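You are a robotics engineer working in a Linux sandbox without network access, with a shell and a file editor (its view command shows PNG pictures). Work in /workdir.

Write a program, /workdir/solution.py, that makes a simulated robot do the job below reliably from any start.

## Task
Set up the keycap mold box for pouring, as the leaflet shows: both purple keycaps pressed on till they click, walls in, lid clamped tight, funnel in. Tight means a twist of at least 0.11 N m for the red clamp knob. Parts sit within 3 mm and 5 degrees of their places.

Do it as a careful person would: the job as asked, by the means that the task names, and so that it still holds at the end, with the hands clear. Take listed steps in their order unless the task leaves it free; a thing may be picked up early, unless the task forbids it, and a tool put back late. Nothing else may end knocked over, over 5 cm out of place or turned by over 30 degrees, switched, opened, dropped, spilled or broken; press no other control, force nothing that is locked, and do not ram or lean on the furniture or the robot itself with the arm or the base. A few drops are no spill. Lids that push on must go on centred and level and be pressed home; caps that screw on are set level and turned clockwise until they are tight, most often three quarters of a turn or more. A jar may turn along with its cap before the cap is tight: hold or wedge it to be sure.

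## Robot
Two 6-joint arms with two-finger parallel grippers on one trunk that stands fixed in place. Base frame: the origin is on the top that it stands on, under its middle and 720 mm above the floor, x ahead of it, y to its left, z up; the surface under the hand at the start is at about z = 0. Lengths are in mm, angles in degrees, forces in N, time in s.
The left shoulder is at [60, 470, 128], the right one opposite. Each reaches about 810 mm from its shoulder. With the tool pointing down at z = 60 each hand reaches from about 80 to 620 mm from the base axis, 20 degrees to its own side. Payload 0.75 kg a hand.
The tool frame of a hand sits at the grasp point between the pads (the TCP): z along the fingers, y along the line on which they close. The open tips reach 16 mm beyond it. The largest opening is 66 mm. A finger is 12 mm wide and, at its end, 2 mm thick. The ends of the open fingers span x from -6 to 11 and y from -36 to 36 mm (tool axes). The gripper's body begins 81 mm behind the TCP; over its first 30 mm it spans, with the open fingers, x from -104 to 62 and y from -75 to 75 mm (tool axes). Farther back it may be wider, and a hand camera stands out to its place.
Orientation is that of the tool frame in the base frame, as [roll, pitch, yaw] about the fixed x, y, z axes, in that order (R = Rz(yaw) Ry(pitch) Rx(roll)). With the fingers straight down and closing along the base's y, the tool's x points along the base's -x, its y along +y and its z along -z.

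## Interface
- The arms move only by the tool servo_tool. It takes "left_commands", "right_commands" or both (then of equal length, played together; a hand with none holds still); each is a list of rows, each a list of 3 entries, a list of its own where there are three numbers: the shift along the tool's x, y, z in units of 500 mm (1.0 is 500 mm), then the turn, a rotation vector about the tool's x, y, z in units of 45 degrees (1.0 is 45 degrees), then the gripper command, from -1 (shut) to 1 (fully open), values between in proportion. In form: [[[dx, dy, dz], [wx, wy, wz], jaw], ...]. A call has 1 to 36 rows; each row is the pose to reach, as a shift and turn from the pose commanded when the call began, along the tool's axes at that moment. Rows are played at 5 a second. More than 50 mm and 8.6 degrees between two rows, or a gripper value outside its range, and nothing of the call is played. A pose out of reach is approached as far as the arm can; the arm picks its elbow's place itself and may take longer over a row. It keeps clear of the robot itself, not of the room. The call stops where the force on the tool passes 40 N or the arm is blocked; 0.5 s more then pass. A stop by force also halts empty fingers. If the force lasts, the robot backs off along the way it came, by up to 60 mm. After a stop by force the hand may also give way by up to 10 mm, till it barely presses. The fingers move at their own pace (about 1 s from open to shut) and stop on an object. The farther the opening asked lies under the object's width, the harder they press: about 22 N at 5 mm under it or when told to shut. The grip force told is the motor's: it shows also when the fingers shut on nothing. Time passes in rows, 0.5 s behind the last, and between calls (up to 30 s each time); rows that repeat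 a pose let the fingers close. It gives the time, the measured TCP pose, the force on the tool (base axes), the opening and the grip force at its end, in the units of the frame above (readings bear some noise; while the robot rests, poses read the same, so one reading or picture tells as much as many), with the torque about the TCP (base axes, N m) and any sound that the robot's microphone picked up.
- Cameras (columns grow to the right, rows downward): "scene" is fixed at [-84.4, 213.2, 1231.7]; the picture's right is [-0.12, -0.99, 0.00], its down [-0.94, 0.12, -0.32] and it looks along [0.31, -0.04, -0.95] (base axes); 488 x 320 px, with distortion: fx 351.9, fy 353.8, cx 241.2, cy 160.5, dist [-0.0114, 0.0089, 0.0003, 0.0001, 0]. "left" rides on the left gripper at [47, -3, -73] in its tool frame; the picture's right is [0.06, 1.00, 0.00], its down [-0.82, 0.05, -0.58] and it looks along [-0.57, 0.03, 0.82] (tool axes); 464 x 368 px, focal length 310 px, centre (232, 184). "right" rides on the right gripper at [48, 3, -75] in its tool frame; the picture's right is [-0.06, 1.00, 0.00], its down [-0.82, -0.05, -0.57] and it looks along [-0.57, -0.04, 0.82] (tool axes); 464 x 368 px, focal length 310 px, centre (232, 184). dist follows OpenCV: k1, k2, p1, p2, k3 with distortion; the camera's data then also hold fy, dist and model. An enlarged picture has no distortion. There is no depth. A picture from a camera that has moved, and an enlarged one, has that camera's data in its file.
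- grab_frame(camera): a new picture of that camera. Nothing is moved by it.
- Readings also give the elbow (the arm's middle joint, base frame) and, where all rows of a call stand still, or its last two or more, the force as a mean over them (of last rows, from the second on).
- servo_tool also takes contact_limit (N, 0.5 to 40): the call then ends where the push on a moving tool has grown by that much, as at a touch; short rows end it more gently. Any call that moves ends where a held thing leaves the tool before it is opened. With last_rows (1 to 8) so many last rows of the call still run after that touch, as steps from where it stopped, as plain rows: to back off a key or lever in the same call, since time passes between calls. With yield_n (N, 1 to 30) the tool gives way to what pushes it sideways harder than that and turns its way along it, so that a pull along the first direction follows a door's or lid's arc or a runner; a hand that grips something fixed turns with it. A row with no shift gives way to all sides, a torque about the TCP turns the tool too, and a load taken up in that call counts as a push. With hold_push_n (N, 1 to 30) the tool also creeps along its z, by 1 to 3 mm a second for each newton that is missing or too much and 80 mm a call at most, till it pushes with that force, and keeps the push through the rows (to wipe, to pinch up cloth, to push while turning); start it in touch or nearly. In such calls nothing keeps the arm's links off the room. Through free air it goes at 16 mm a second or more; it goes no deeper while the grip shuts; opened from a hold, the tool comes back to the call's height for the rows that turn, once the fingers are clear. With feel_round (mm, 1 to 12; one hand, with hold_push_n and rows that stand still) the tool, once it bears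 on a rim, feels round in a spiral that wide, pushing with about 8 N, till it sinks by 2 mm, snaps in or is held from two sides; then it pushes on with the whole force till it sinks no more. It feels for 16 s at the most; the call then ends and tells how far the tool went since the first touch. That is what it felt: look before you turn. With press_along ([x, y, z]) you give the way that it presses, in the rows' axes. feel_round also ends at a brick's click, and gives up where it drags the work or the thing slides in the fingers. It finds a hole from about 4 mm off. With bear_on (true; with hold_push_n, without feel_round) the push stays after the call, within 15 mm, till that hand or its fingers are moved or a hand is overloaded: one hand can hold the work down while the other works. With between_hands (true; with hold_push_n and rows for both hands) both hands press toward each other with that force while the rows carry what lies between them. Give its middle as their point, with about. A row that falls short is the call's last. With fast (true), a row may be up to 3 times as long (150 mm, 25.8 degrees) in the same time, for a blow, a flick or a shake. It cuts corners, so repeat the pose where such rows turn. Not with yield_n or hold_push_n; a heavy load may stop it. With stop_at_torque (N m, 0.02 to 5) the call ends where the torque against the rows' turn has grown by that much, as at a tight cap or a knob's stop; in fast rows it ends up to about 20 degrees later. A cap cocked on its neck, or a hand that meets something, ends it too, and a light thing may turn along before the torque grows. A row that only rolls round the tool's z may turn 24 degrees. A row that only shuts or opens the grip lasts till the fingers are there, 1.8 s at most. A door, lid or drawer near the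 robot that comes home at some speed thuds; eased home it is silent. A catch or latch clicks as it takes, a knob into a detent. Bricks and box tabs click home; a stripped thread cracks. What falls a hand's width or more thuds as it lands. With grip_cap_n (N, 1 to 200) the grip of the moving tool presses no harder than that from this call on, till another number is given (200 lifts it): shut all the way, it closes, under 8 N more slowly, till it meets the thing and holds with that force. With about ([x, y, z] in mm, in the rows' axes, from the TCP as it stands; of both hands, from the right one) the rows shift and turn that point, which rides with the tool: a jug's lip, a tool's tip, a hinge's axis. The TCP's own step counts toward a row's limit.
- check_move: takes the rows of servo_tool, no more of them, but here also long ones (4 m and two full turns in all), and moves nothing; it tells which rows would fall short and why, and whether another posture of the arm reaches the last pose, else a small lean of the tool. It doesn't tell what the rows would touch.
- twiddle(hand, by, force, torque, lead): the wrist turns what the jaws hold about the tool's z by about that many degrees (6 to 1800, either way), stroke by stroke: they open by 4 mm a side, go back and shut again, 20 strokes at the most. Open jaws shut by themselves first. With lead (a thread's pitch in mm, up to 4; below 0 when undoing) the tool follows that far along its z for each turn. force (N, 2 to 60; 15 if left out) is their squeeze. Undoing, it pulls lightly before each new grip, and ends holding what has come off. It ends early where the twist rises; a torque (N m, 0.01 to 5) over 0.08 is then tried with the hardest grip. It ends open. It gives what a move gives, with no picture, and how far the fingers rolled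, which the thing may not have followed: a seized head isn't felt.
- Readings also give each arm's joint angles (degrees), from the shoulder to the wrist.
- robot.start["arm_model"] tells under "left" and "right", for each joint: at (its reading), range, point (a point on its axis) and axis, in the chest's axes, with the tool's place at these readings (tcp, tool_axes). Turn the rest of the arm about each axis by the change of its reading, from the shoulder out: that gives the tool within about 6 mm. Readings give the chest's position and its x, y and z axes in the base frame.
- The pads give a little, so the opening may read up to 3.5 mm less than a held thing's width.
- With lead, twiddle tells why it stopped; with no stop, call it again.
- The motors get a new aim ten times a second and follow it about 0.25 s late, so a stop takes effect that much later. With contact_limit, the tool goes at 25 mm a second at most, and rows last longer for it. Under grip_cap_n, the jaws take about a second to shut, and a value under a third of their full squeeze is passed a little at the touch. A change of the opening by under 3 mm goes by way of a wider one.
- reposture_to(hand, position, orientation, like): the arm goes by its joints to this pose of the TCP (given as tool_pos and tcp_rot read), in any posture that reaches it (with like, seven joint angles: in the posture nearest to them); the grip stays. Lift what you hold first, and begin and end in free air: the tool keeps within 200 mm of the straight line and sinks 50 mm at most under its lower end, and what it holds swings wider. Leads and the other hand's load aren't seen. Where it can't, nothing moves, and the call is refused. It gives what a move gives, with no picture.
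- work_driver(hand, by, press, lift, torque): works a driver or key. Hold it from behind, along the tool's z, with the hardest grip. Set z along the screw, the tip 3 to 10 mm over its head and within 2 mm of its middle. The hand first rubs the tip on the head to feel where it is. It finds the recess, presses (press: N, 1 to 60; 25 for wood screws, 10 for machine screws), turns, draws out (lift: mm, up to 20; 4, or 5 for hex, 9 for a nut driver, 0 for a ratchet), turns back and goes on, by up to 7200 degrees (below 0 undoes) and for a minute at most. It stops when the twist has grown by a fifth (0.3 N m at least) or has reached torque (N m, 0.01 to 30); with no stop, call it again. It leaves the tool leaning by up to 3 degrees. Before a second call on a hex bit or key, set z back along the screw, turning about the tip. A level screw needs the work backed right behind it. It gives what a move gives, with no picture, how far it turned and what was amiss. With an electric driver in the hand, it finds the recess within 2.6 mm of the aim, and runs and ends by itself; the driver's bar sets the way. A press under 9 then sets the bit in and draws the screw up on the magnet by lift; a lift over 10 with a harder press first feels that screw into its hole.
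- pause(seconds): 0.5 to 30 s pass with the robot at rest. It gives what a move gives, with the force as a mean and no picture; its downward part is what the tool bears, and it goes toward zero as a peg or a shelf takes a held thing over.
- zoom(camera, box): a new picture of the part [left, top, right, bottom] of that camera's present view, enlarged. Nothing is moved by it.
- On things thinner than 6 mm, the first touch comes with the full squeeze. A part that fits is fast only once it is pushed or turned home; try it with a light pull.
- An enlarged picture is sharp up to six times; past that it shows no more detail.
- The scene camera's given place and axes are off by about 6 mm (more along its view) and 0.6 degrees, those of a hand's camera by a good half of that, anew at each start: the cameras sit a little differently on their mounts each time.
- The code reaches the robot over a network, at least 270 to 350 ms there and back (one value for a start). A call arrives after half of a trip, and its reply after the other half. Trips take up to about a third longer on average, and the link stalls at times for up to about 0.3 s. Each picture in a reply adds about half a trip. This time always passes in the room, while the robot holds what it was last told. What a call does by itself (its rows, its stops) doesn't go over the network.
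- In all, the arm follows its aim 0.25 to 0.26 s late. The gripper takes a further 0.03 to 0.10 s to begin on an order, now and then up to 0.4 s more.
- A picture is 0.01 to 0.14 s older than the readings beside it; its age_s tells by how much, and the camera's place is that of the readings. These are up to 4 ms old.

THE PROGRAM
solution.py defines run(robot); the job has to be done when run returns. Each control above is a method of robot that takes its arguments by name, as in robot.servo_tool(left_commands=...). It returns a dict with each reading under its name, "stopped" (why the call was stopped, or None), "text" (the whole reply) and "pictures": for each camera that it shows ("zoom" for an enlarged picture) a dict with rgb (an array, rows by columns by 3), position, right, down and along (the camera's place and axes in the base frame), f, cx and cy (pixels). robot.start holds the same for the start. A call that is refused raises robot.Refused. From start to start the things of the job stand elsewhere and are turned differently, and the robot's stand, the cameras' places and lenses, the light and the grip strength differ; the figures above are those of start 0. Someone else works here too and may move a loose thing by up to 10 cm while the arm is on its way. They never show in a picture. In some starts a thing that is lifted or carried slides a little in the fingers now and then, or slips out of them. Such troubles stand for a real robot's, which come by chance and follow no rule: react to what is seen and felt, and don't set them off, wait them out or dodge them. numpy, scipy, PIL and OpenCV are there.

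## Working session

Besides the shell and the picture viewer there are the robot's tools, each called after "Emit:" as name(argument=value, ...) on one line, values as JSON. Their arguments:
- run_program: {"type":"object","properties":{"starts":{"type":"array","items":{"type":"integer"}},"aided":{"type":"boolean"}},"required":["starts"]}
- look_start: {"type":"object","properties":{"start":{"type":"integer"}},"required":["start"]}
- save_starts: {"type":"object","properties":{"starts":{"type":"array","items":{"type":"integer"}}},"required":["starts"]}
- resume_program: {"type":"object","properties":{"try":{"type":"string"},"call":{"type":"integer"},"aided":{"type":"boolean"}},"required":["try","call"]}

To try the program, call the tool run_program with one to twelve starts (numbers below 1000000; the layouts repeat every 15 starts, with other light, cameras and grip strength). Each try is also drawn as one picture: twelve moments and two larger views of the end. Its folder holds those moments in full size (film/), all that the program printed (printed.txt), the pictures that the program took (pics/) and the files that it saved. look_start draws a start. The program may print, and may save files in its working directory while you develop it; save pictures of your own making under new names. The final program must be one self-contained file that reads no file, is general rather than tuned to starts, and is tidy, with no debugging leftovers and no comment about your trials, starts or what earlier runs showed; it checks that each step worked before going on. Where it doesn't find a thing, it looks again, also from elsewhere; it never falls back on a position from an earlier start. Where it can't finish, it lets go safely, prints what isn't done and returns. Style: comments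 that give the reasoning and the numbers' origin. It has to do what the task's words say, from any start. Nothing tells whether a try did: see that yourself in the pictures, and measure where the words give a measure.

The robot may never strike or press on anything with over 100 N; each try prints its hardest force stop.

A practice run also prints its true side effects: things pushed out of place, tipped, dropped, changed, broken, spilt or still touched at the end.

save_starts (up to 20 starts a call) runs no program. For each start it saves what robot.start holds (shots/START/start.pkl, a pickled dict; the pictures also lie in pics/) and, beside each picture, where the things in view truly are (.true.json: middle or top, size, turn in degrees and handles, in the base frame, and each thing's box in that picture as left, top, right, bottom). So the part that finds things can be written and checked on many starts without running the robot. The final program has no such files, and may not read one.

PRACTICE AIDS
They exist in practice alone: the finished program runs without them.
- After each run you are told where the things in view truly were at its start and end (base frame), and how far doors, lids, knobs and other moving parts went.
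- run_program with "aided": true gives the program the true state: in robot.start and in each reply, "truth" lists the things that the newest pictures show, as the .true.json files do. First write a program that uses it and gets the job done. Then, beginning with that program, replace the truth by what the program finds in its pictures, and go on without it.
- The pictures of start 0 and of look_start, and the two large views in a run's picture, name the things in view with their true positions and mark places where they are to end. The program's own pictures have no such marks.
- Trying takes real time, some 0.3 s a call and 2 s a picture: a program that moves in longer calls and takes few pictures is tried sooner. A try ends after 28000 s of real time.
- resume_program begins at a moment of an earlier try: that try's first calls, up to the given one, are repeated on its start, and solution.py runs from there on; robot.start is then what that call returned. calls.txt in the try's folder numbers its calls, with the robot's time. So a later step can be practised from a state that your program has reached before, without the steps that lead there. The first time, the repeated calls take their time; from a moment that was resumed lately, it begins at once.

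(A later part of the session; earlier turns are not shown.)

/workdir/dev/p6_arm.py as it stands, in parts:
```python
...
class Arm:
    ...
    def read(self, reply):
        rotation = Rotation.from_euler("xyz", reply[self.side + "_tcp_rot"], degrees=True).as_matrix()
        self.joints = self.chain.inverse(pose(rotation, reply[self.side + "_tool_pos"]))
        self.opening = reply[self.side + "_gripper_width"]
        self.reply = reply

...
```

```bash
cd /workdir/dev && ls -la && wc -l *.py && cat -n p2_shape.py
```

```text
total 472
drwxr-xr-x 2 agent agent   4096 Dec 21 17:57 .
drwxr-xr-x 7 agent agent   4096 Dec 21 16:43 ..
-rw-r--r-- 1 agent agent    612 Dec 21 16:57 a2.py
-rw-r--r-- 1 agent agent 243134 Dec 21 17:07 a3.pkl
-rw-r--r-- 1 agent agent   1354 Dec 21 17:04 a3.py
-rw-r--r-- 1 agent agent   1585 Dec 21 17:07 a3b.py
-rw-r--r-- 1 agent agent   1921 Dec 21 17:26 a3c.py
-rw-r--r-- 1 agent agent   1158 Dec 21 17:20 a4.py
-rw-r--r-- 1 agent agent    558 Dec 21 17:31 a5.py
-rw-r--r-- 1 agent agent   1337 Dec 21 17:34 a6.py
-rw-r--r-- 1 agent agent   1525 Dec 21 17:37 a7.py
-rw-r--r-- 1 agent agent    850 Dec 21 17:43 a8.py
-rw-r--r-- 1 agent agent    956 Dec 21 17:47 a9.py
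-rw-r--r-- 1 agent agent   2712 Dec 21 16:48 ba0.py
-rwxr-xr-x 1 agent agent    416 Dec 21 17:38 build.sh
-rw-r--r-- 1 agent agent    920 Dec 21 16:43 exp1.py
-rw-r--r-- 1 agent agent    957 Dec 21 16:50 exp2.py
-rw-r--r-- 1 agent agent   2087 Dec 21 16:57 exp3.py
-rw-r--r-- 1 agent agent   2153 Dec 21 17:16 exp4.py
-rw-r--r-- 1 agent agent   2075 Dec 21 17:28 exp5.py
-rw-r--r-- 1 agent agent   2471 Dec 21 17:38 exp6.py
-rw-r--r-- 1 agent agent   1195 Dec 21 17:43 exp7.py
-rw-r--r-- 1 agent agent   3660 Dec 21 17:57 exp8.py
-rw-r--r-- 1 agent agent   2525 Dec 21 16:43 exp_common.py
-rw-r--r-- 1 agent agent   1131 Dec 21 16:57 kin0.py
-rw-r--r-- 1 agent agent    369 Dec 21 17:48 lib.py
-rw-r--r-- 1 agent agent   6966 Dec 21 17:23 mounts.pkl
-rw-r--r-- 1 agent agent    207 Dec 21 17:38 p0_head.py
-rw-r--r-- 1 agent agent   2479 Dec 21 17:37 p1_geometry.py
-rw-r--r-- 1 agent agent   9992 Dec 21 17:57 p2_shape.py
-rw-r--r-- 1 agent agent   6599 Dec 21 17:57 p3_models.py
-rw-r--r-- 1 agent agent   9675 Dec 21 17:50 p4_fit.py
-rw-r--r-- 1 agent agent   3052 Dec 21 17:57 p4a_kinds.py
-rw-r--r-- 1 agent agent   5541 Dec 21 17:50 p4b_find.py
-rw-r--r-- 1 agent agent   2127 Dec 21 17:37 p5_chain.py
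-rw-r--r-- 1 agent agent   7197 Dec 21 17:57 p6_arm.py
-rw-r--r-- 1 agent agent  12333 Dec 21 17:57 p7_bench.py
-rw-r--r-- 1 agent agent   6261 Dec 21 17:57 p8_job.py
-rw-r--r-- 1 agent agent   2202 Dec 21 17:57 rec.py
-rw-r--r-- 1 agent agent    585 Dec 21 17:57 sheet.py
-rw-r--r-- 1 agent agent   2032 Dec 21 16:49 t_base.py
-rw-r--r-- 1 agent agent   1379 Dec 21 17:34 t_base2.py
-rw-r--r-- 1 agent agent   1781 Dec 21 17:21 t_fing.py
-rw-r--r-- 1 agent agent   3306 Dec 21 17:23 t_fing2.py
-rw-r--r-- 1 agent agent   2876 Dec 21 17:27 t_parts.py
-rw-r--r-- 1 agent agent   2570 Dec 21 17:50 t_survey.py
-rw-r--r-- 1 agent agent   2589 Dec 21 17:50 tools.py
     9 a2.py
    19 a3.py
    25 a3b.py
    32 a3c.py
    19 a4.py
     9 a5.py
    22 a6.py
    23 a7.py
    14 a8.py
    12 a9.py
    31 ba0.py
    20 exp1.py
    19 exp2.py
    34 exp3.py
    37 exp4.py
    34 exp5.py
    38 exp6.py
    19 exp7.py
    46 exp8.py
    43 exp_common.py
    23 kin0.py
     5 lib.py
     9 p0_head.py
    92 p1_geometry.py
   187 p2_shape.py
   152 p3_models.py
   183 p4_fit.py
    56 p4a_kinds.py
    90 p4b_find.py
    36 p5_chain.py
   142 p6_arm.py
   224 p7_bench.py
   122 p8_job.py
    34 rec.py
    11 sheet.py
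    29 t_base.py
    22 t_base2.py
    29 t_fing.py
    56 t_fing2.py
    35 t_parts.py
    26 t_survey.py
    41 tools.py
  2109 total
     1	# ======================================================================================
     2	# Shapes: the edges that a picture of a thing shows, and the solids that hide them
     3	# ======================================================================================
     4	
     5	
     6	class Shape:
     7	    """Points on a thing's edges and round faces, and convex solids that stand for its body.
     8	
     9	    An edge point is a row: place, tangent, the normals of its two faces, bevel radius, tone.
    10	    The tone tells whether the thing is brighter (1) or darker (-1) than what lies round it.
    11	    """
    12	
    13	    def __init__(self, step=1.5):
    14	        self.step = step
    15	        self.edges = np.zeros((0, 14))
    16	        self.rounds = np.zeros((0, 7))      # axis x, axis y, radius, z, normal (out, up), tone
    17	        self.solids = []                    # planes n.x <= d, as rows (n, d)
    18	        self.hulls = []                     # the corners of each solid
    19	
    20	    def edge(self, a, b, n1, n2, bevel=0.0, tone=0):
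    21	        a, b = np.array(a, float), np.array(b, float)
    22	        count = max(2, int(round(norm(b - a) / self.step)))
    23	        along = (np.arange(count)[:, None] + 0.5) / count
    24	        rest = np.tile(np.r_[unit(b - a), unit(n1), unit(n2), bevel, tone], (count, 1))
    25	        self.edges = np.vstack([self.edges, np.c_[a + along * (b - a), rest]])
    26	
    27	    def solid(self, points):
    28	        hull = ConvexHull(points)
    29	        planes = np.unique(hull.equations.round(6), axis=0)
    30	        self.solids.append(planes * [1, 1, 1, -1])
    31	        self.hulls.append(np.asarray(points, float)[hull.vertices])
    32	
    33	    @property
    34	    def corners(self):
    35	        return np.vstack(self.hulls)
    36	
    37	    def block(self, low, high):
    38	        self.solid(np.array(list(itertools.product(*zip(low, high))), float))
    39	
    40	    def prism(self, foot, top, bevel=0.0, tone=0, convex=True):
    41	        """A body between two outlines, which run anticlockwise seen from above."""
    42	        foot, top = np.array(foot, float), np.array(top, float)
    43	        sides = unit(np.cross(np.roll(foot, -1, 0) - foot, top - foot))
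    44	        for i, side in enumerate(sides):
    45	            j = (i + 1) % len(foot)
    46	            self.edge(foot[i], foot[j], side, -EZ, bevel, tone)
    47	            self.edge(top[i], top[j], side, EZ, bevel, tone)
    48	            if np.cross(side, sides[j]) @ (top[j] - foot[j]) > 0:
    49	                self.edge(foot[j], top[j], side, sides[j], bevel, tone)
    50	        if convex:
    51	            self.solid(np.vstack([foot, top]))
    52	
    53	    def box(self, half_x, half_y, z0, z1, at=(0, 0), taper=0.0, bevel=0.0, tone=0):
    54	        def outline(inset, z):
    55	            return [(at[0] + sx * (half_x - inset), at[1] + sy * (half_y - inset), z)
    56	                    for sx, sy in ((1, -1), (1, 1), (-1, 1), (-1, -1))]
    57	        self.prism(outline(bevel, z0 + bevel), outline(bevel + taper, z1 - bevel), bevel, tone)
    58	
    59	    def ring(self, radius, z, n1, n2, at=(0, 0), tone=0):
    60	        """A circular edge; its faces' normals are given as (outward, upward)."""
    61	        count = max(10, int(2 * np.pi * radius / self.step))
    62	        a = 2 * np.pi * (np.arange(count) + 0.5) / count
    63	        out = np.c_[np.cos(a), np.sin(a), 0 * a]
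    64	        rows = np.c_[out * radius + [at[0], at[1], z], np.cross(EZ, out),
    65	                     unit(out * n1[0] + EZ * n1[1]), unit(out * n2[0] + EZ * n2[1]),
    66	                     0 * a, 0 * a + tone]
    67	        self.edges = np.vstack([self.edges, rows])
    68	
    69	    def lathe(self, profile, at=(0, 0), tone=0, solid=True):
    70	        """A round face from its (radius, z) profile, bottom up. Only its outline shows."""
    71	        profile = np.array(profile, float)
    72	        for a, b in zip(profile, profile[1:]):
    73	            count = max(1, int(round(norm(b - a) / self.step)))
    74	            normal = unit([b[1] - a[1], a[0] - b[0]])
    75	            rows = [np.r_[at, a + (b - a) * (k + 0.5) / count, normal, tone] for k in range(count)]
    76	            self.rounds = np.vstack([self.rounds, rows])
    77	        if solid:
    78	            around = np.radians(np.arange(0, 360, 30))
    79	            self.solid(np.array([(at[0] + r * np.cos(t), at[1] + r * np.sin(t), z)
    80	                                 for r, z in profile for t in around]))
    81	
    82	    def add(self, other, T):
    83	        """Take in another shape, which stands upright at pose T."""
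    84	        edges, rounds = other.edges.copy(), other.rounds.copy()
    85	        edges[:, :12] = (edges[:, :12].reshape(-1, 3) @ T[:3, :3].T).reshape(-1, 12)
    86	        edges[:, :3] += T[:3, 3]
    87	        rounds[:, :2] = rounds[:, :2] @ T[:2, :2].T + T[:2, 3]
    88	        rounds[:, 3] += T[2, 3]
    89	        self.edges, self.rounds = np.vstack([self.edges, edges]), np.vstack([self.rounds, rounds])
    90	        for planes in other.solids:
    91	            normals = planes[:, :3] @ T[:3, :3].T
    92	            self.solids.append(np.c_[normals, planes[:, 3] + normals @ T[:3, 3]])
    93	        self.hulls += [apply(T, hull) for hull in other.hulls]
    94	
    95	    def distance(self, points, far=40.0):
    96	        """About how far the nearest of the points is from the solids, up to `far`; below zero inside."""
    97	        corners = self.corners
    98	        points = points[np.all((points > corners.min(0) - far) & (points < corners.max(0) + far), axis=1)]
    99	        if not len(points):
   100	            return far
   101	        return min(far, *((points @ planes[:, :3].T - planes[:, 3]).max(1).min() for planes in self.solids))
   102	
   103	    def outline(inset, z):
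   104	            return [(at[0] + sx * (half_x - inset), at[1] + sy * (half_y - inset), z)
   105	                    for sx, sy in ((1, -1), (1, 1), (-1, 1), (-1, -1))]
   106	        self.prism(outline(bevel, z0 + bevel), outline(bevel + taper, z1 - bevel), bevel, tone)
   107	
   108	    def ring(self, radius, z, n1, n2, at=(0, 0), tone=0):
   109	        """A circular edge; its faces' normals are given as (outward, upward)."""
   110	        count = max(10, int(2 * np.pi * radius / self.step))
   111	        a = 2 * np.pi * (np.arange(count) + 0.5) / count
   112	        out = np.c_[np.cos(a), np.sin(a), 0 * a]
   113	        rows = np.c_[out * radius + [at[0], at[1], z], np.cross(EZ, out),
   114	                     unit(out * n1[0] + EZ * n1[1]), unit(out * n2[0] + EZ * n2[1]),
   115	                     0 * a, 0 * a + tone]
   116	        self.edges = np.vstack([self.edges, rows])
   117	
   118	    def lathe(self, profile, at=(0, 0), tone=0, solid=True):
   119	        """A round face from its (radius, z) profile, bottom up. Only its outline shows."""
   120	        profile = np.array(profile, float)
   121	        for a, b in zip(profile, profile[1:]):
   122	            count = max(1, int(round(norm(b - a) / self.step)))
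   123	            normal = unit([b[1] - a[1], a[0] - b[0]])
   124	            rows = [np.r_[at, a + (b - a) * (k + 0.5) / count, normal, tone] for k in range(count)]
   125	            self.rounds = np.vstack([self.rounds, rows])
   126	        if solid:
   127	            around = np.radians(np.arange(0, 360, 30))
   128	            self.solid(np.array([(at[0] + r * np.cos(t), at[1] + r * np.sin(t), z)
   129	                                 for r, z in profile for t in around]))
   130	
   131	    def add(self, other, T):
   132	        """Take in another shape, which stands upright at pose T."""
   133	        edges, rounds = other.edges.copy(), other.rounds.copy()
   134	        edges[:, :12] = (edges[:, :12].reshape(-1, 3) @ T[:3, :3].T).reshape(-1, 12)
   135	        edges[:, :3] += T[:3, 3]
   136	        rounds[:, :2] = rounds[:, :2] @ T[:2, :2].T + T[:2, 3]
   137	        rounds[:, 3] += T[2, 3]
   138	        self.edges, self.rounds = np.vstack([self.edges, edges]), np.vstack([self.rounds, rounds])
   139	        for planes in other.solids:
   140	            normals = planes[:, :3] @ T[:3, :3].T
   141	            self.solids.append(np.c_[normals, planes[:, 3] + normals @ T[:3, 3]])
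   142	        self.hulls += [apply(T, hull) for hull in other.hulls]
   143	
   144	    def distance(self, points):
   145	        """About how far the nearest of the points is from the solids; below zero inside."""
   146	        return min((points @ planes[:, :3].T - planes[:, 3]).max(1).min() for planes in self.solids)
   147	
   148	    def outline(self, eye):
   149	        """Edge points that face an eye: place, tangent, outward way, tone, whether on the outline."""
   150	        e = self.edges
   151	        view = unit(eye - e[:, :3])
   152	        f1, f2 = np.sum(e[:, 6:9] * view, 1), np.sum(e[:, 9:12] * view, 1)
   153	        keep = (np.maximum(f1, f2) > 0.02) & (np.abs(np.sum(e[:, 3:6] * view, 1)) < 0.97)
   154	        e, view, rim = e[keep], view[keep], (np.minimum(f1, f2) <= 0.02)[keep]
   155	        middle = unit(e[:, 6:9] + e[:, 9:12])
   156	        out = unit(np.cross(e[:, 3:6], view))
   157	        out *= np.where(np.sum(out * middle, 1) < 0, -1, 1)[:, None]
   158	        places = e[:, :3] + e[:, 12:13] * np.where(rim[:, None], out, middle)
   159	        parts = [(places, e[:, 3:6], out, e[:, 13] * rim, rim)]
   160	
   161	        # A round face's outline lies where its normal is square to the line of sight.
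   162	        r = self.rounds
   163	        to_eye = eye[:2] - r[:, :2]
   164	        cosine = ((r[:, 4] * r[:, 2] + r[:, 5] * (r[:, 3] - eye[2]))
   165	                  / (r[:, 4] * np.linalg.norm(to_eye, axis=1) + 1e-9))
   166	        keep = np.abs(cosine) < 0.995
   167	        r, to_eye, cosine = r[keep], to_eye[keep], cosine[keep]
   168	        for sign in (1, -1):
   169	            a = np.arctan2(to_eye[:, 1], to_eye[:, 0]) + sign * np.arccos(cosine)
   170	            radial = np.c_[np.cos(a), np.sin(a), 0 * a]
   171	            places = np.c_[r[:, :2], r[:, 3]] + radial * r[:, 2:3]
   172	            out = radial * r[:, 4:5] + EZ * r[:, 5:6]
   173	            parts.append((places, unit(np.cross(out, eye - places)), out, r[:, 6], np.ones(len(r), bool)))
   174	        return [np.concatenate(column) for column in zip(*parts)]
   175	
   176	    def hides(self, points, eye, margin=-0.1):
   177	        """Which points lie behind or inside a solid (grown by margin), seen from eye."""
   178	        hidden = np.zeros(len(points), bool)
   179	        rays = eye - points
   180	        for planes in self.solids:
   181	            room = planes[:, 3] + margin - points @ planes[:, :3].T
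   182	            rate = rays @ planes[:, :3].T
   183	            cut = room / np.where(np.abs(rate) < 1e-9, 1e-9, rate)
   184	            enter = np.where(rate < -1e-9, cut, 0).max(1)
   185	            leave = np.where(rate >= -1e-9, cut, 1).min(1)
   186	            hidden |= np.maximum(enter, 0) < np.minimum(leave, 1)
   187	        return hidden
```

```bash
cd /workdir/dev && sed -i '103,147d' p2_shape.py && python3 -c "import ast;ast.parse(open('p2_shape.py').read())" && cat build.sh p0_head.py p1_geometry.py p3_models.py p4_fit.py
```

```text
#!/bin/bash
# build.sh extra... : library modules + extras -> solution.py
cd /workdir/dev
python3 - "$@" <<'P'
import sys,glob
parts=[open(f).read().strip('\n') for f in sorted(glob.glob('p[0-9]*.py'))+sys.argv[1:]]
open('/workdir/solution.py','w').write('\n\n\n'.join(parts)+'\n')
P
python3 -m pyflakes /workdir/solution.py 2>/dev/null | head; python3 -c "import ast;ast.parse(open('/workdir/solution.py').read())"
import collections
import functools
import itertools

import cv2
import numpy as np
from scipy.optimize import least_squares
from scipy.spatial import ConvexHull
from scipy.spatial.transform import Rotation
# ======================================================================================
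# Poses: 4 x 4 matrices, lengths in mm, angles in degrees unless a name says otherwise
# ======================================================================================

EX, EY, EZ = np.eye(3)


def pose(R=None, p=(0, 0, 0)):
    T = np.eye(4)
    if R is not None:
        T[:3, :3] = R
    T[:3, 3] = p
    return T


def shift(x=0.0, y=0.0, z=0.0):
    return pose(p=(x, y, z))


def turn(axis, degrees):
    return pose(cv2.Rodrigues(unit(axis) * np.radians(degrees))[0])


def inv(T):
    return pose(T[:3, :3].T, -T[:3, :3].T @ T[:3, 3])


def apply(T, points):
    return np.asarray(points, float) @ T[:3, :3].T + T[:3, 3]


def unit(v):
    v = np.asarray(v, float)
    return v / np.maximum(np.linalg.norm(v, axis=-1, keepdims=True), 1e-12)


def norm(v):
    return float(np.linalg.norm(v))


def rotvec(R):
    """The rotation vector of a matrix, in radians."""
    return Rotation.from_matrix(R[:3, :3]).as_rotvec()


def nudge(T, step):
    """T shifted by step[:3] and turned about its own origin by step[3:] (outer axes, radians)."""
    return pose(cv2.Rodrigues(np.array(step[3:], float))[0] @ T[:3, :3], T[:3, 3] + step[:3])


def difference(A, B):
    """The step with nudge(B, step) == A."""
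    return np.r_[A[:3, 3] - B[:3, 3], rotvec(A[:3, :3] @ B[:3, :3].T)]


def apart(A, B):
    """The distance and the angle between two poses."""
    d = difference(A, B)
    return norm(d[:3]), np.degrees(norm(d[3:]))


def angle(a, b):
    return float(np.degrees(np.arccos(np.clip(unit(a) @ unit(b), -1, 1))))


def heading(v):
    return float(np.degrees(np.arctan2(v[1], v[0])))


def wrap(degrees, period=360.0):
    return (degrees + period / 2) % period - period / 2


def swing(a, b):
    """The shortest turn that takes direction a to direction b."""
    axis = np.cross(unit(a), unit(b))
    if norm(axis) < 1e-9:
        axis = np.cross(a, EX if abs(unit(a)[0]) < 0.9 else EY)
    return turn(axis, angle(a, b))


def line(A, B, length=30.0, degrees=5.0):
    """Poses from just after A up to B, on a straight line and no farther apart than asked."""
    distance, turned = apart(A, B)
    count = int(max(1, np.ceil(distance / length), np.ceil(turned / degrees)))
    step = difference(B, A)
    return [nudge(A, step * k / count) for k in range(1, count + 1)]


def tilt(T):
    """How far a pose's z axis is from upright."""
    return angle(T[:3, 2], EZ)
# ======================================================================================
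# The kit and the hand. Sizes were measured by fitting these shapes to enlarged pictures.
# A thing's origin is the middle of its underside, x along its length, z up.
# ======================================================================================

PLATE_TOP, PEDESTAL_TOP, POST_TOP, STUD_TOP = 14.0, 17.6, 47.0, 66.0
STUD_X, STEM_X = 68.0, 15.0
WALL_HEIGHT, LID_THICKNESS, KNOB_HEIGHT, FUNNEL_HEIGHT = 34.0, 6.0, 14.0, 42.0
BOARD_TOP = 7.0


def base_shape():
    s = Shape(1.2)
    s.box(81, 44.7, 1.4, PLATE_TOP, bevel=1.3)
    x0, x1, x2, x3 = 36.2, 41.05, 47.0, 51.8    # each post is an L round a small pillar,
    y0, y1, y2, y3 = 16.15, 21.0, 27.0, 31.85   # with a slot 6 wide on two sides of it
    for a in (1, -1):
        s.box(6.4, 6.4, PLATE_TOP - 0.3, PEDESTAL_TOP, at=(a * STEM_X, 0), bevel=0.3, tone=1)
        stud = (a * STUD_X, 0)
        s.lathe([(2.95, PLATE_TOP), (2.95, STUD_TOP - 1)], at=stud)
        s.ring(1.95, STUD_TOP, (0, 1), (1, 1), at=stud)
        s.ring(2.95, STUD_TOP - 1, (1, 0), (1, 1), at=stud)
        s.ring(2.95, PLATE_TOP, (1, 0), (0, -1), at=stud)
        for b in (1, -1):
            for plan in ([(x3, y3), (x0, y3), (x0, y2), (x1, y2), (x1, y1), (x2, y1), (x2, y0), (x3, y0)],
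                         [(x0, y0), (x1, y0), (x1, y1), (x0, y1)]):
                plan = [(a * x, b * y) for x, y in plan][::a * b]
                s.prism([(x, y, PLATE_TOP) for x, y in plan], [(x, y, POST_TOP) for x, y in plan],
                        tone=-1, convex=False)
            for xa, xb, ya, yb in ((x0, x1, y0, y1), (x0, x3, y2, y3), (x2, x3, y0, y3), (x1, x3, y1, y3)):
                s.block((a * xa, b * ya, PLATE_TOP), (a * xb, b * yb, POST_TOP))
    return s


def keycap_shape():
    s = Shape(0.5)
    s.box(9, 9, 0, 9.8, taper=1.0, bevel=0.8)
    slopes = np.radians([0, 22.5, 45, 67.5, 89])
    s.lathe(np.c_[6.1 * np.cos(slopes), 9.8 + 5.2 * np.sin(slopes)])
    return s


def wall_shape(length):
    s = Shape(0.8)
    s.box(length / 2, 2.5, 0, WALL_HEIGHT, bevel=0.7)
    return s


def lid_shape():
    s = Shape(1.0)
    s.box(79, 28, 0, LID_THICKNESS, bevel=0.7)
    for x, radius in ((STUD_X, 3.6), (-STUD_X, 3.6), (30, 1.4), (-30, 1.4), (0, 6.7)):
        s.ring(radius, LID_THICKNESS, (0, 1), (-1, 0), at=(x, 0))
    return s


def knob_shape():
    s = Shape(0.6)
    s.lathe([(12.7, 0), (12.7, KNOB_HEIGHT)])
    s.ring(12.7, 0, (1, 0), (0, -1))
    s.ring(12.4, KNOB_HEIGHT, (1, 0), (0, 1))
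    s.ring(3.3, KNOB_HEIGHT, (0, 1), (-1, 0))
    return s


def funnel_shape():
    s = Shape(0.8)
    s.lathe([(5.2, 0), (5.2, 11)])
    s.lathe([(12, 11), (12, 13), (21, 31), (21, FUNNEL_HEIGHT)])
    s.ring(5.2, 0, (1, 0), (0, -1))
    s.ring(12, 11, (1, 0), (0, -1))
    s.ring(21, FUNNEL_HEIGHT, (1, 0), (0, 1))
    s.ring(19.5, FUNNEL_HEIGHT, (0, 1), (-1, 0))
    return s


def board_shape():
    """The kit's board, with the walls' two racks, the lid's two rails and the funnel's ring."""
    s = Shape(3.0)
    s.box(300, 110, 0, BOARD_TOP)
    for y in (5, 60):
        for side in (1, -1):
            s.box(81, 3.5, BOARD_TOP, 17, at=(-197, y + 6.5 * side))
    for x in (161, 245):
        s.box(4, 40, BOARD_TOP, 15, at=(x, 40))
    s.lathe([(17, BOARD_TOP), (17, 21)], at=(263, -60))
    s.ring(17, 21, (1, 0), (0, 1), at=(263, -60))
    return s


def leaflet_shape():
    """A sheet that leans back on its stand, facing -y: its outline, its grid and its dark last panel."""
    s = Shape(4.0)
    face = shift(y=-96) @ turn(EX, 62)
    strokes = [((x, 0), (x, 302)) for x in (-210, 210)] + [((-210, y), (210, y)) for y in (0, 302)]
    strokes += [((x, 9), (x, 275)) for x in (-201, -67, 67, 201)] + [((-201, y), (201, y)) for y in (9, 98, 186, 275)]
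    strokes += [((x, 12), (x, 82)) for x in (73, 196)] + [((73, y), (196, y)) for y in (12, 82)]
    for a, b in strokes:
        s.edge(apply(face, (*a, 0)), apply(face, (*b, 0)), face[:3, 2], face[:3, 2])
    s.solid(np.array([(x, y, z) for x in (-210, 210) for y, z in ((-95, 0), (47, 266), (97, 0))], float))
    return s


def trunk_shape():
    """The robot's mast and the feet of its arms, in the base frame and with some room to spare."""
    s = Shape()
    s.lathe([(50, 0), (50, 110)])
    s.lathe([(40, 110), (40, 900)])
    for y in (470, -470):
        s.lathe([(105, 0), (105, 18)], at=(60, y))
        s.lathe([(76, 18), (76, 190)], at=(60, y))
    return s


OPEN = 66.0
# A finger from its tip back: z, least and most x, and its inner and outer face beyond the jaws' gap.
FINGER = [(16, -1.8, 8.0, 0.0, 1.8), (-40, -22.4, 19.6, 5.7, 26.4), (-48, -26, 28.5, 5.4, 42), (-81, -32, 28.5, 5.4, 42)]
TIP_X, TIP_Z = 3.1, 16.0


@functools.lru_cache(maxsize=None)
def hand_shape(opening):
    """The hand in its tool frame, with those edges of the fingers that its own camera sees sharply."""
    s = Shape(0.7)
    for side in (1, -1):
        def at(x, beyond, z):
            return x, side * (opening / 2 + beyond), z
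        s.edge(at(7.93, -0.03, 16), at(-1.72, -0.06, 16), EZ, -side * EY, tone=-1)
        s.edge(at(-1.72, -0.06, 16), at(-18.67, 4.68, -30), (-1, 0, 0.3), -side * EY, tone=-1)
        s.edge(at(8.1, 1.76, 16), at(14.29, 15.41, -15), (1, 0, 0.2), (-0.2, side, 0.4), tone=-1)
        for pair in zip(FINGER, FINGER[1:]):
            s.solid(np.array([at(x, beyond, row[0]) for row in pair for x in row[1:3] for beyond in row[3:]]))
    return s


@functools.lru_cache(maxsize=None)
def finger_points(opening):
    """Points on the fingers' outside, closest together at the tips."""
    z, *bounds = np.array(FINGER, float)[::-1].T
    points = []
    for level in (16, 13, 10, 6, 2, -3, -9, -16, -24, -32, -40, -48, -60, -72):
        x0, x1, inner, outer = (np.interp(level, z, bound) for bound in bounds)
        points += itertools.product(np.linspace(x0, x1, 4 if level > -10 else 7),
                                    [side * (opening / 2 + beyond) for side in (1, -1) for beyond in (inner, outer)], [level])
    return np.array(points, float)


# The gripper's body as the task gives it, continued up to the wrist, and room for the camera.
BODY_POINTS = np.array([*itertools.product(np.linspace(-104, 62, 12), np.linspace(-75, 75, 11), [-81]),
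                        *itertools.product(np.linspace(-104, 62, 6), np.linspace(-75, 75, 6), [-111]),
                        *itertools.product(np.linspace(-60, 60, 4), np.linspace(-60, 60, 4), [-160, -220]),
                        *itertools.product([35, 60], [-15, 15], [-68])], float)
# ======================================================================================
# Pictures, and fitting a shape's edges to them
# ======================================================================================


class Picture:
    """A picture with its camera's pose (x right, y down, z along the view) and lens."""

    def __init__(self, data, camera=None):
        self.rgb = np.ascontiguousarray(data["rgb"][:, :, :3])
        self.f = float(data["f"])
        # The given centre counts from the picture's corner, array indices from a pixel's middle.
        self.centre = np.array([data["cx"], data["cy"]], float) - 0.5
        self.size = np.array(self.rgb.shape[1::-1])
        self.camera = given_camera(data) if camera is None else camera
        self.blockers = []                  # (shape, pose) of what may stand in front: the fingers
        self.smooth = cv2.GaussianBlur(self.rgb.astype(np.float32), (0, 0), 0.8)

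    @property
    def eye(self):
        return self.camera[:3, 3]

    def project(self, points):
        c = apply(inv(self.camera), points)
        return c[..., :2] / np.maximum(c[..., 2:], 1.0) * self.f + self.centre

    def ray(self, pixel):
        pixel = np.asarray(pixel, float)
        flat = (pixel - self.centre) / self.f
        return unit(np.concatenate([flat, np.ones_like(flat[..., :1])], -1)) @ self.camera[:3, :3].T

    def on_level(self, pixel, z):
        """Where the ray through a pixel meets the height z."""
        ray = self.ray(pixel)
        return self.eye + ray * (z - self.eye[2]) / np.minimum(ray[..., 2:], -1e-3)

    def scale(self, point):
        """Pixels per mm at a point."""
        return self.f / max((np.asarray(point) - self.eye) @ self.camera[:3, 2], 1.0)

    def shows(self, points, border=2, others=()):
        """Which points are inside the frame and not behind the fingers or the other things."""
        points = np.atleast_2d(points)
        pixels = self.project(points)
        seen = np.all((pixels > border) & (pixels < self.size - 1 - border), axis=1)
        for shape, T, margin in [(s, T, 0.7) for s, T in self.blockers] + [(s, T, 0.3) for s, T in others]:
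            back = inv(T)
            seen[seen] = ~shape.hides(apply(back, points[seen]), apply(back, self.eye), margin)
        return seen

    def silhouette(self, things, window=None):
        """Which pixels the solids of these (shape, pose) cover, in a window (left, top, right, bottom)."""
        left, top, right, bottom = (0, 0, *self.size) if window is None else window
        mask = np.zeros((bottom - top, right - left), np.uint8)
        for shape, T in things:
            for hull in shape.hulls:
                pixels = np.clip(self.project(apply(T, hull)) - (left, top), -3e4, 3e4)
                cv2.fillConvexPoly(mask, cv2.convexHull(np.round(8 * pixels).astype(np.int32)), 1, shift=3)
        return mask > 0

    def colours(self, pixels):
        xy = np.asarray(pixels, np.float32)
        flat = xy.reshape(len(xy), -1, 2)
        found = cv2.remap(self.smooth, flat, None, cv2.INTER_LINEAR, borderMode=cv2.BORDER_REPLICATE)
        return found.reshape(xy.shape[:-1] + (3,))


def given_camera(data):
    axes = np.c_[data["right"], data["down"], data["along"]]
    return pose(Rotation.from_matrix(axes).as_matrix(), data["position"])


Paint = collections.namedtuple("Paint", "hue span saturation")


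def paint_score(colours, paint):
    """From 0 to 1, how well colours match a paint. Brightness is left out, as the light differs."""
    red, green, blue = np.moveaxis(np.asarray(colours, np.float32), -1, 0)
    high, low = np.maximum(np.maximum(red, green), blue), np.minimum(np.minimum(red, green), blue)
    hue = np.degrees(np.arctan2(3 ** 0.5 * (green - blue), 2 * red - green - blue))
    return (np.clip(2 - np.abs(wrap(hue - paint.hue)) / paint.span, 0, 1)
            * np.clip(((high - low) / (high + 10) - paint.saturation) / 0.15 + 0.5, 0, 1))


def visible_edges(shape, T, picture, others=(), plain=False):
    """The shape's edge points that the picture shows: own place, pixel, outward way, tone, on outline.

    On a thing of one plain colour, an edge with more of the thing behind it counts as an inner one.
    """
    eye = apply(inv(T), picture.eye)
    places, tangents, outs, tones, rim = shape.outline(eye)
    keep = picture.shows(apply(T, places), others=others)
    keep[keep] = ~shape.hides(places[keep] + 0.05 * outs[keep], eye)
    places, tangents, outs, tones, rim = places[keep], tangents[keep], outs[keep], tones[keep], rim[keep]
    if plain:
        rim = rim & ~shape.hides(2 * (places + 0.6 * outs) - eye, eye)
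    pixels = picture.project(apply(T, places))
    along = unit(picture.project(apply(T, places + 0.1 * tangents)) - pixels)
    across = np.c_[-along[:, 1], along[:, 0]]
    outward = picture.project(apply(T, places + 0.1 * outs)) - pixels
    across *= np.where(np.sum(across * outward, 1) < 0, -1, 1)[:, None]
    return places, pixels, across, tones, rim


def edge_candidates(picture, pixels, across, tones, rim, reach, paint, count=4):
    """The clearest steps of colour on a line across each edge point: offsets (px) and merits."""
    reach = int(np.ceil(reach)) + 1
    offsets = np.arange(-reach - 1, reach + 2)
    along = np.c_[-across[:, 1], across[:, 0]]
    line = pixels[:, None] + offsets[None, :, None] * across[:, None]
    colours = sum(picture.colours(line + k * along[:, None]) for k in (-1.2, 0, 1.2)) / 3
    change = (colours[:, 2:] - colours[:, :-2]) / 2
    strength = np.linalg.norm(change, axis=2)
    # Steps are judged against the local brightness, so that black on dark grey counts too.
    contrast = strength / (25 + colours[:, 1:-1].mean(2))
    merit = np.clip((contrast - 0.012) / 0.08, 0, 1) ** 0.7
    merit *= np.where(change.sum(2) * tones[:, None] > 0, 0.15, 1.0)
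    if paint is not None:
        # On the outline of a coloured part its colour has to end; a shadow's edge is no good.
        own = paint_score(colours, paint)
        padded = np.pad(own, ((0, 0), (2, 2)), "edge")
        ends = np.clip(2 * (padded[:, :-6] - padded[:, 6:]), 0.05, 1)
        inside = np.clip(2 * np.minimum(padded[:, :-6], padded[:, 6:]), 0.05, 1)
        merit *= np.where(rim[:, None], ends, 0.6 * inside)
    left, middle, right = strength[:, :-2], strength[:, 1:-1], strength[:, 2:]
    merit = np.where((middle > left) & (middle >= right), merit[:, 1:-1], 0)
    exact = offsets[2:-2] + 0.5 * (left - right) / np.minimum(left - 2 * middle + right, -1e-6)
    best = np.argsort(-merit, axis=1)[:, :count]
    merit = np.take_along_axis(merit, best, 1)
    return np.where(merit > 0, np.take_along_axis(exact, best, 1), 1e3), merit


Fit = collections.namedtuple("Fit", "pose score count weight")


def fit(shape, start, pictures, reach, spread=(30, 30, 30, 20, 20, 20), prior=None, paint=None, others=()):
    """Move a shape from `start` till its edges lie on those of the pictures.

    reach is how far off (mm) the edges may be at first. `spread` (mm and degrees, outer axes)
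    tells how far the pose may be from `prior`. The score is the share of edge points that found
    their edge, and `weight` is the inverse covariance of the pose.
    """
    T = start.copy()
    prior = start if prior is None else prior
    stiffness = np.diag(1 / np.r_[spread[:3], np.radians(spread[3:])] ** 2)
    weight, score, total = stiffness, 0.0, 0
    finest = 2.5 / max(p.scale(T[:3, 3]) for p in pictures)
    stages = [max(reach * 0.55 ** k, finest) for k in range(12) if reach * 0.55 ** k > finest * 0.55]
    for stage in stages + [finest]:
        measured = []
        for picture in pictures:
            places, pixels, across, tones, rim = visible_edges(shape, T, picture, others, paint is not None)
            if len(places):
                pixel_reach = np.clip(stage * picture.scale(T[:3, 3]), 2.5, 80)
                found = edge_candidates(picture, pixels, across, tones, rim, pixel_reach, paint)
                measured.append((picture, places, pixels, across, rim, pixel_reach) + found)
        total = sum(len(m[1]) for m in measured)
        if total < 12:
            return Fit(T, 0.0, total, stiffness)
        for narrowing in (0.6, 0.5, 0.4, 0.3):
            weight = stiffness.copy()
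            pull = stiffness @ difference(prior, T)
            hits = wanted = 0.0
            for picture, places, pixels, across, rim, pixel_reach, offsets, merit in measured:
                points = apply(T, places)
                now = picture.project(points)
                miss = offsets - np.sum((now - pixels) * across, 1)[:, None]
                sigma = narrowing * pixel_reach
                belief = merit * np.exp(-0.5 * (miss / sigma) ** 2)
                belief /= belief.sum(1, keepdims=True) + 0.15
                depth = (points - picture.eye) @ picture.camera[:3, 2]
                flat = np.sum((now - picture.centre) * across, 1)
                slope = np.c_[picture.f * across, -flat] / depth[:, None] @ picture.camera[:3, :3].T
                J = np.c_[slope, np.cross(points - T[:3, 3], slope)]
                # Inner edges are rounded and shaded, so they count less than the outline.
                trust = np.where(rim, 1.0, 0.3)
                weight += J.T @ (J * (trust * belief.sum(1))[:, None]) / sigma ** 2
                pull += J.T @ (trust * np.sum(belief * miss, 1)) / sigma ** 2
                hits += trust @ np.any((np.abs(miss) < 1.3) & (merit > 0.15), axis=1)
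                wanted += trust.sum()
            T = nudge(T, np.linalg.solve(weight, pull))
            score = hits / wanted
    return Fit(T, score, total, weight)
```

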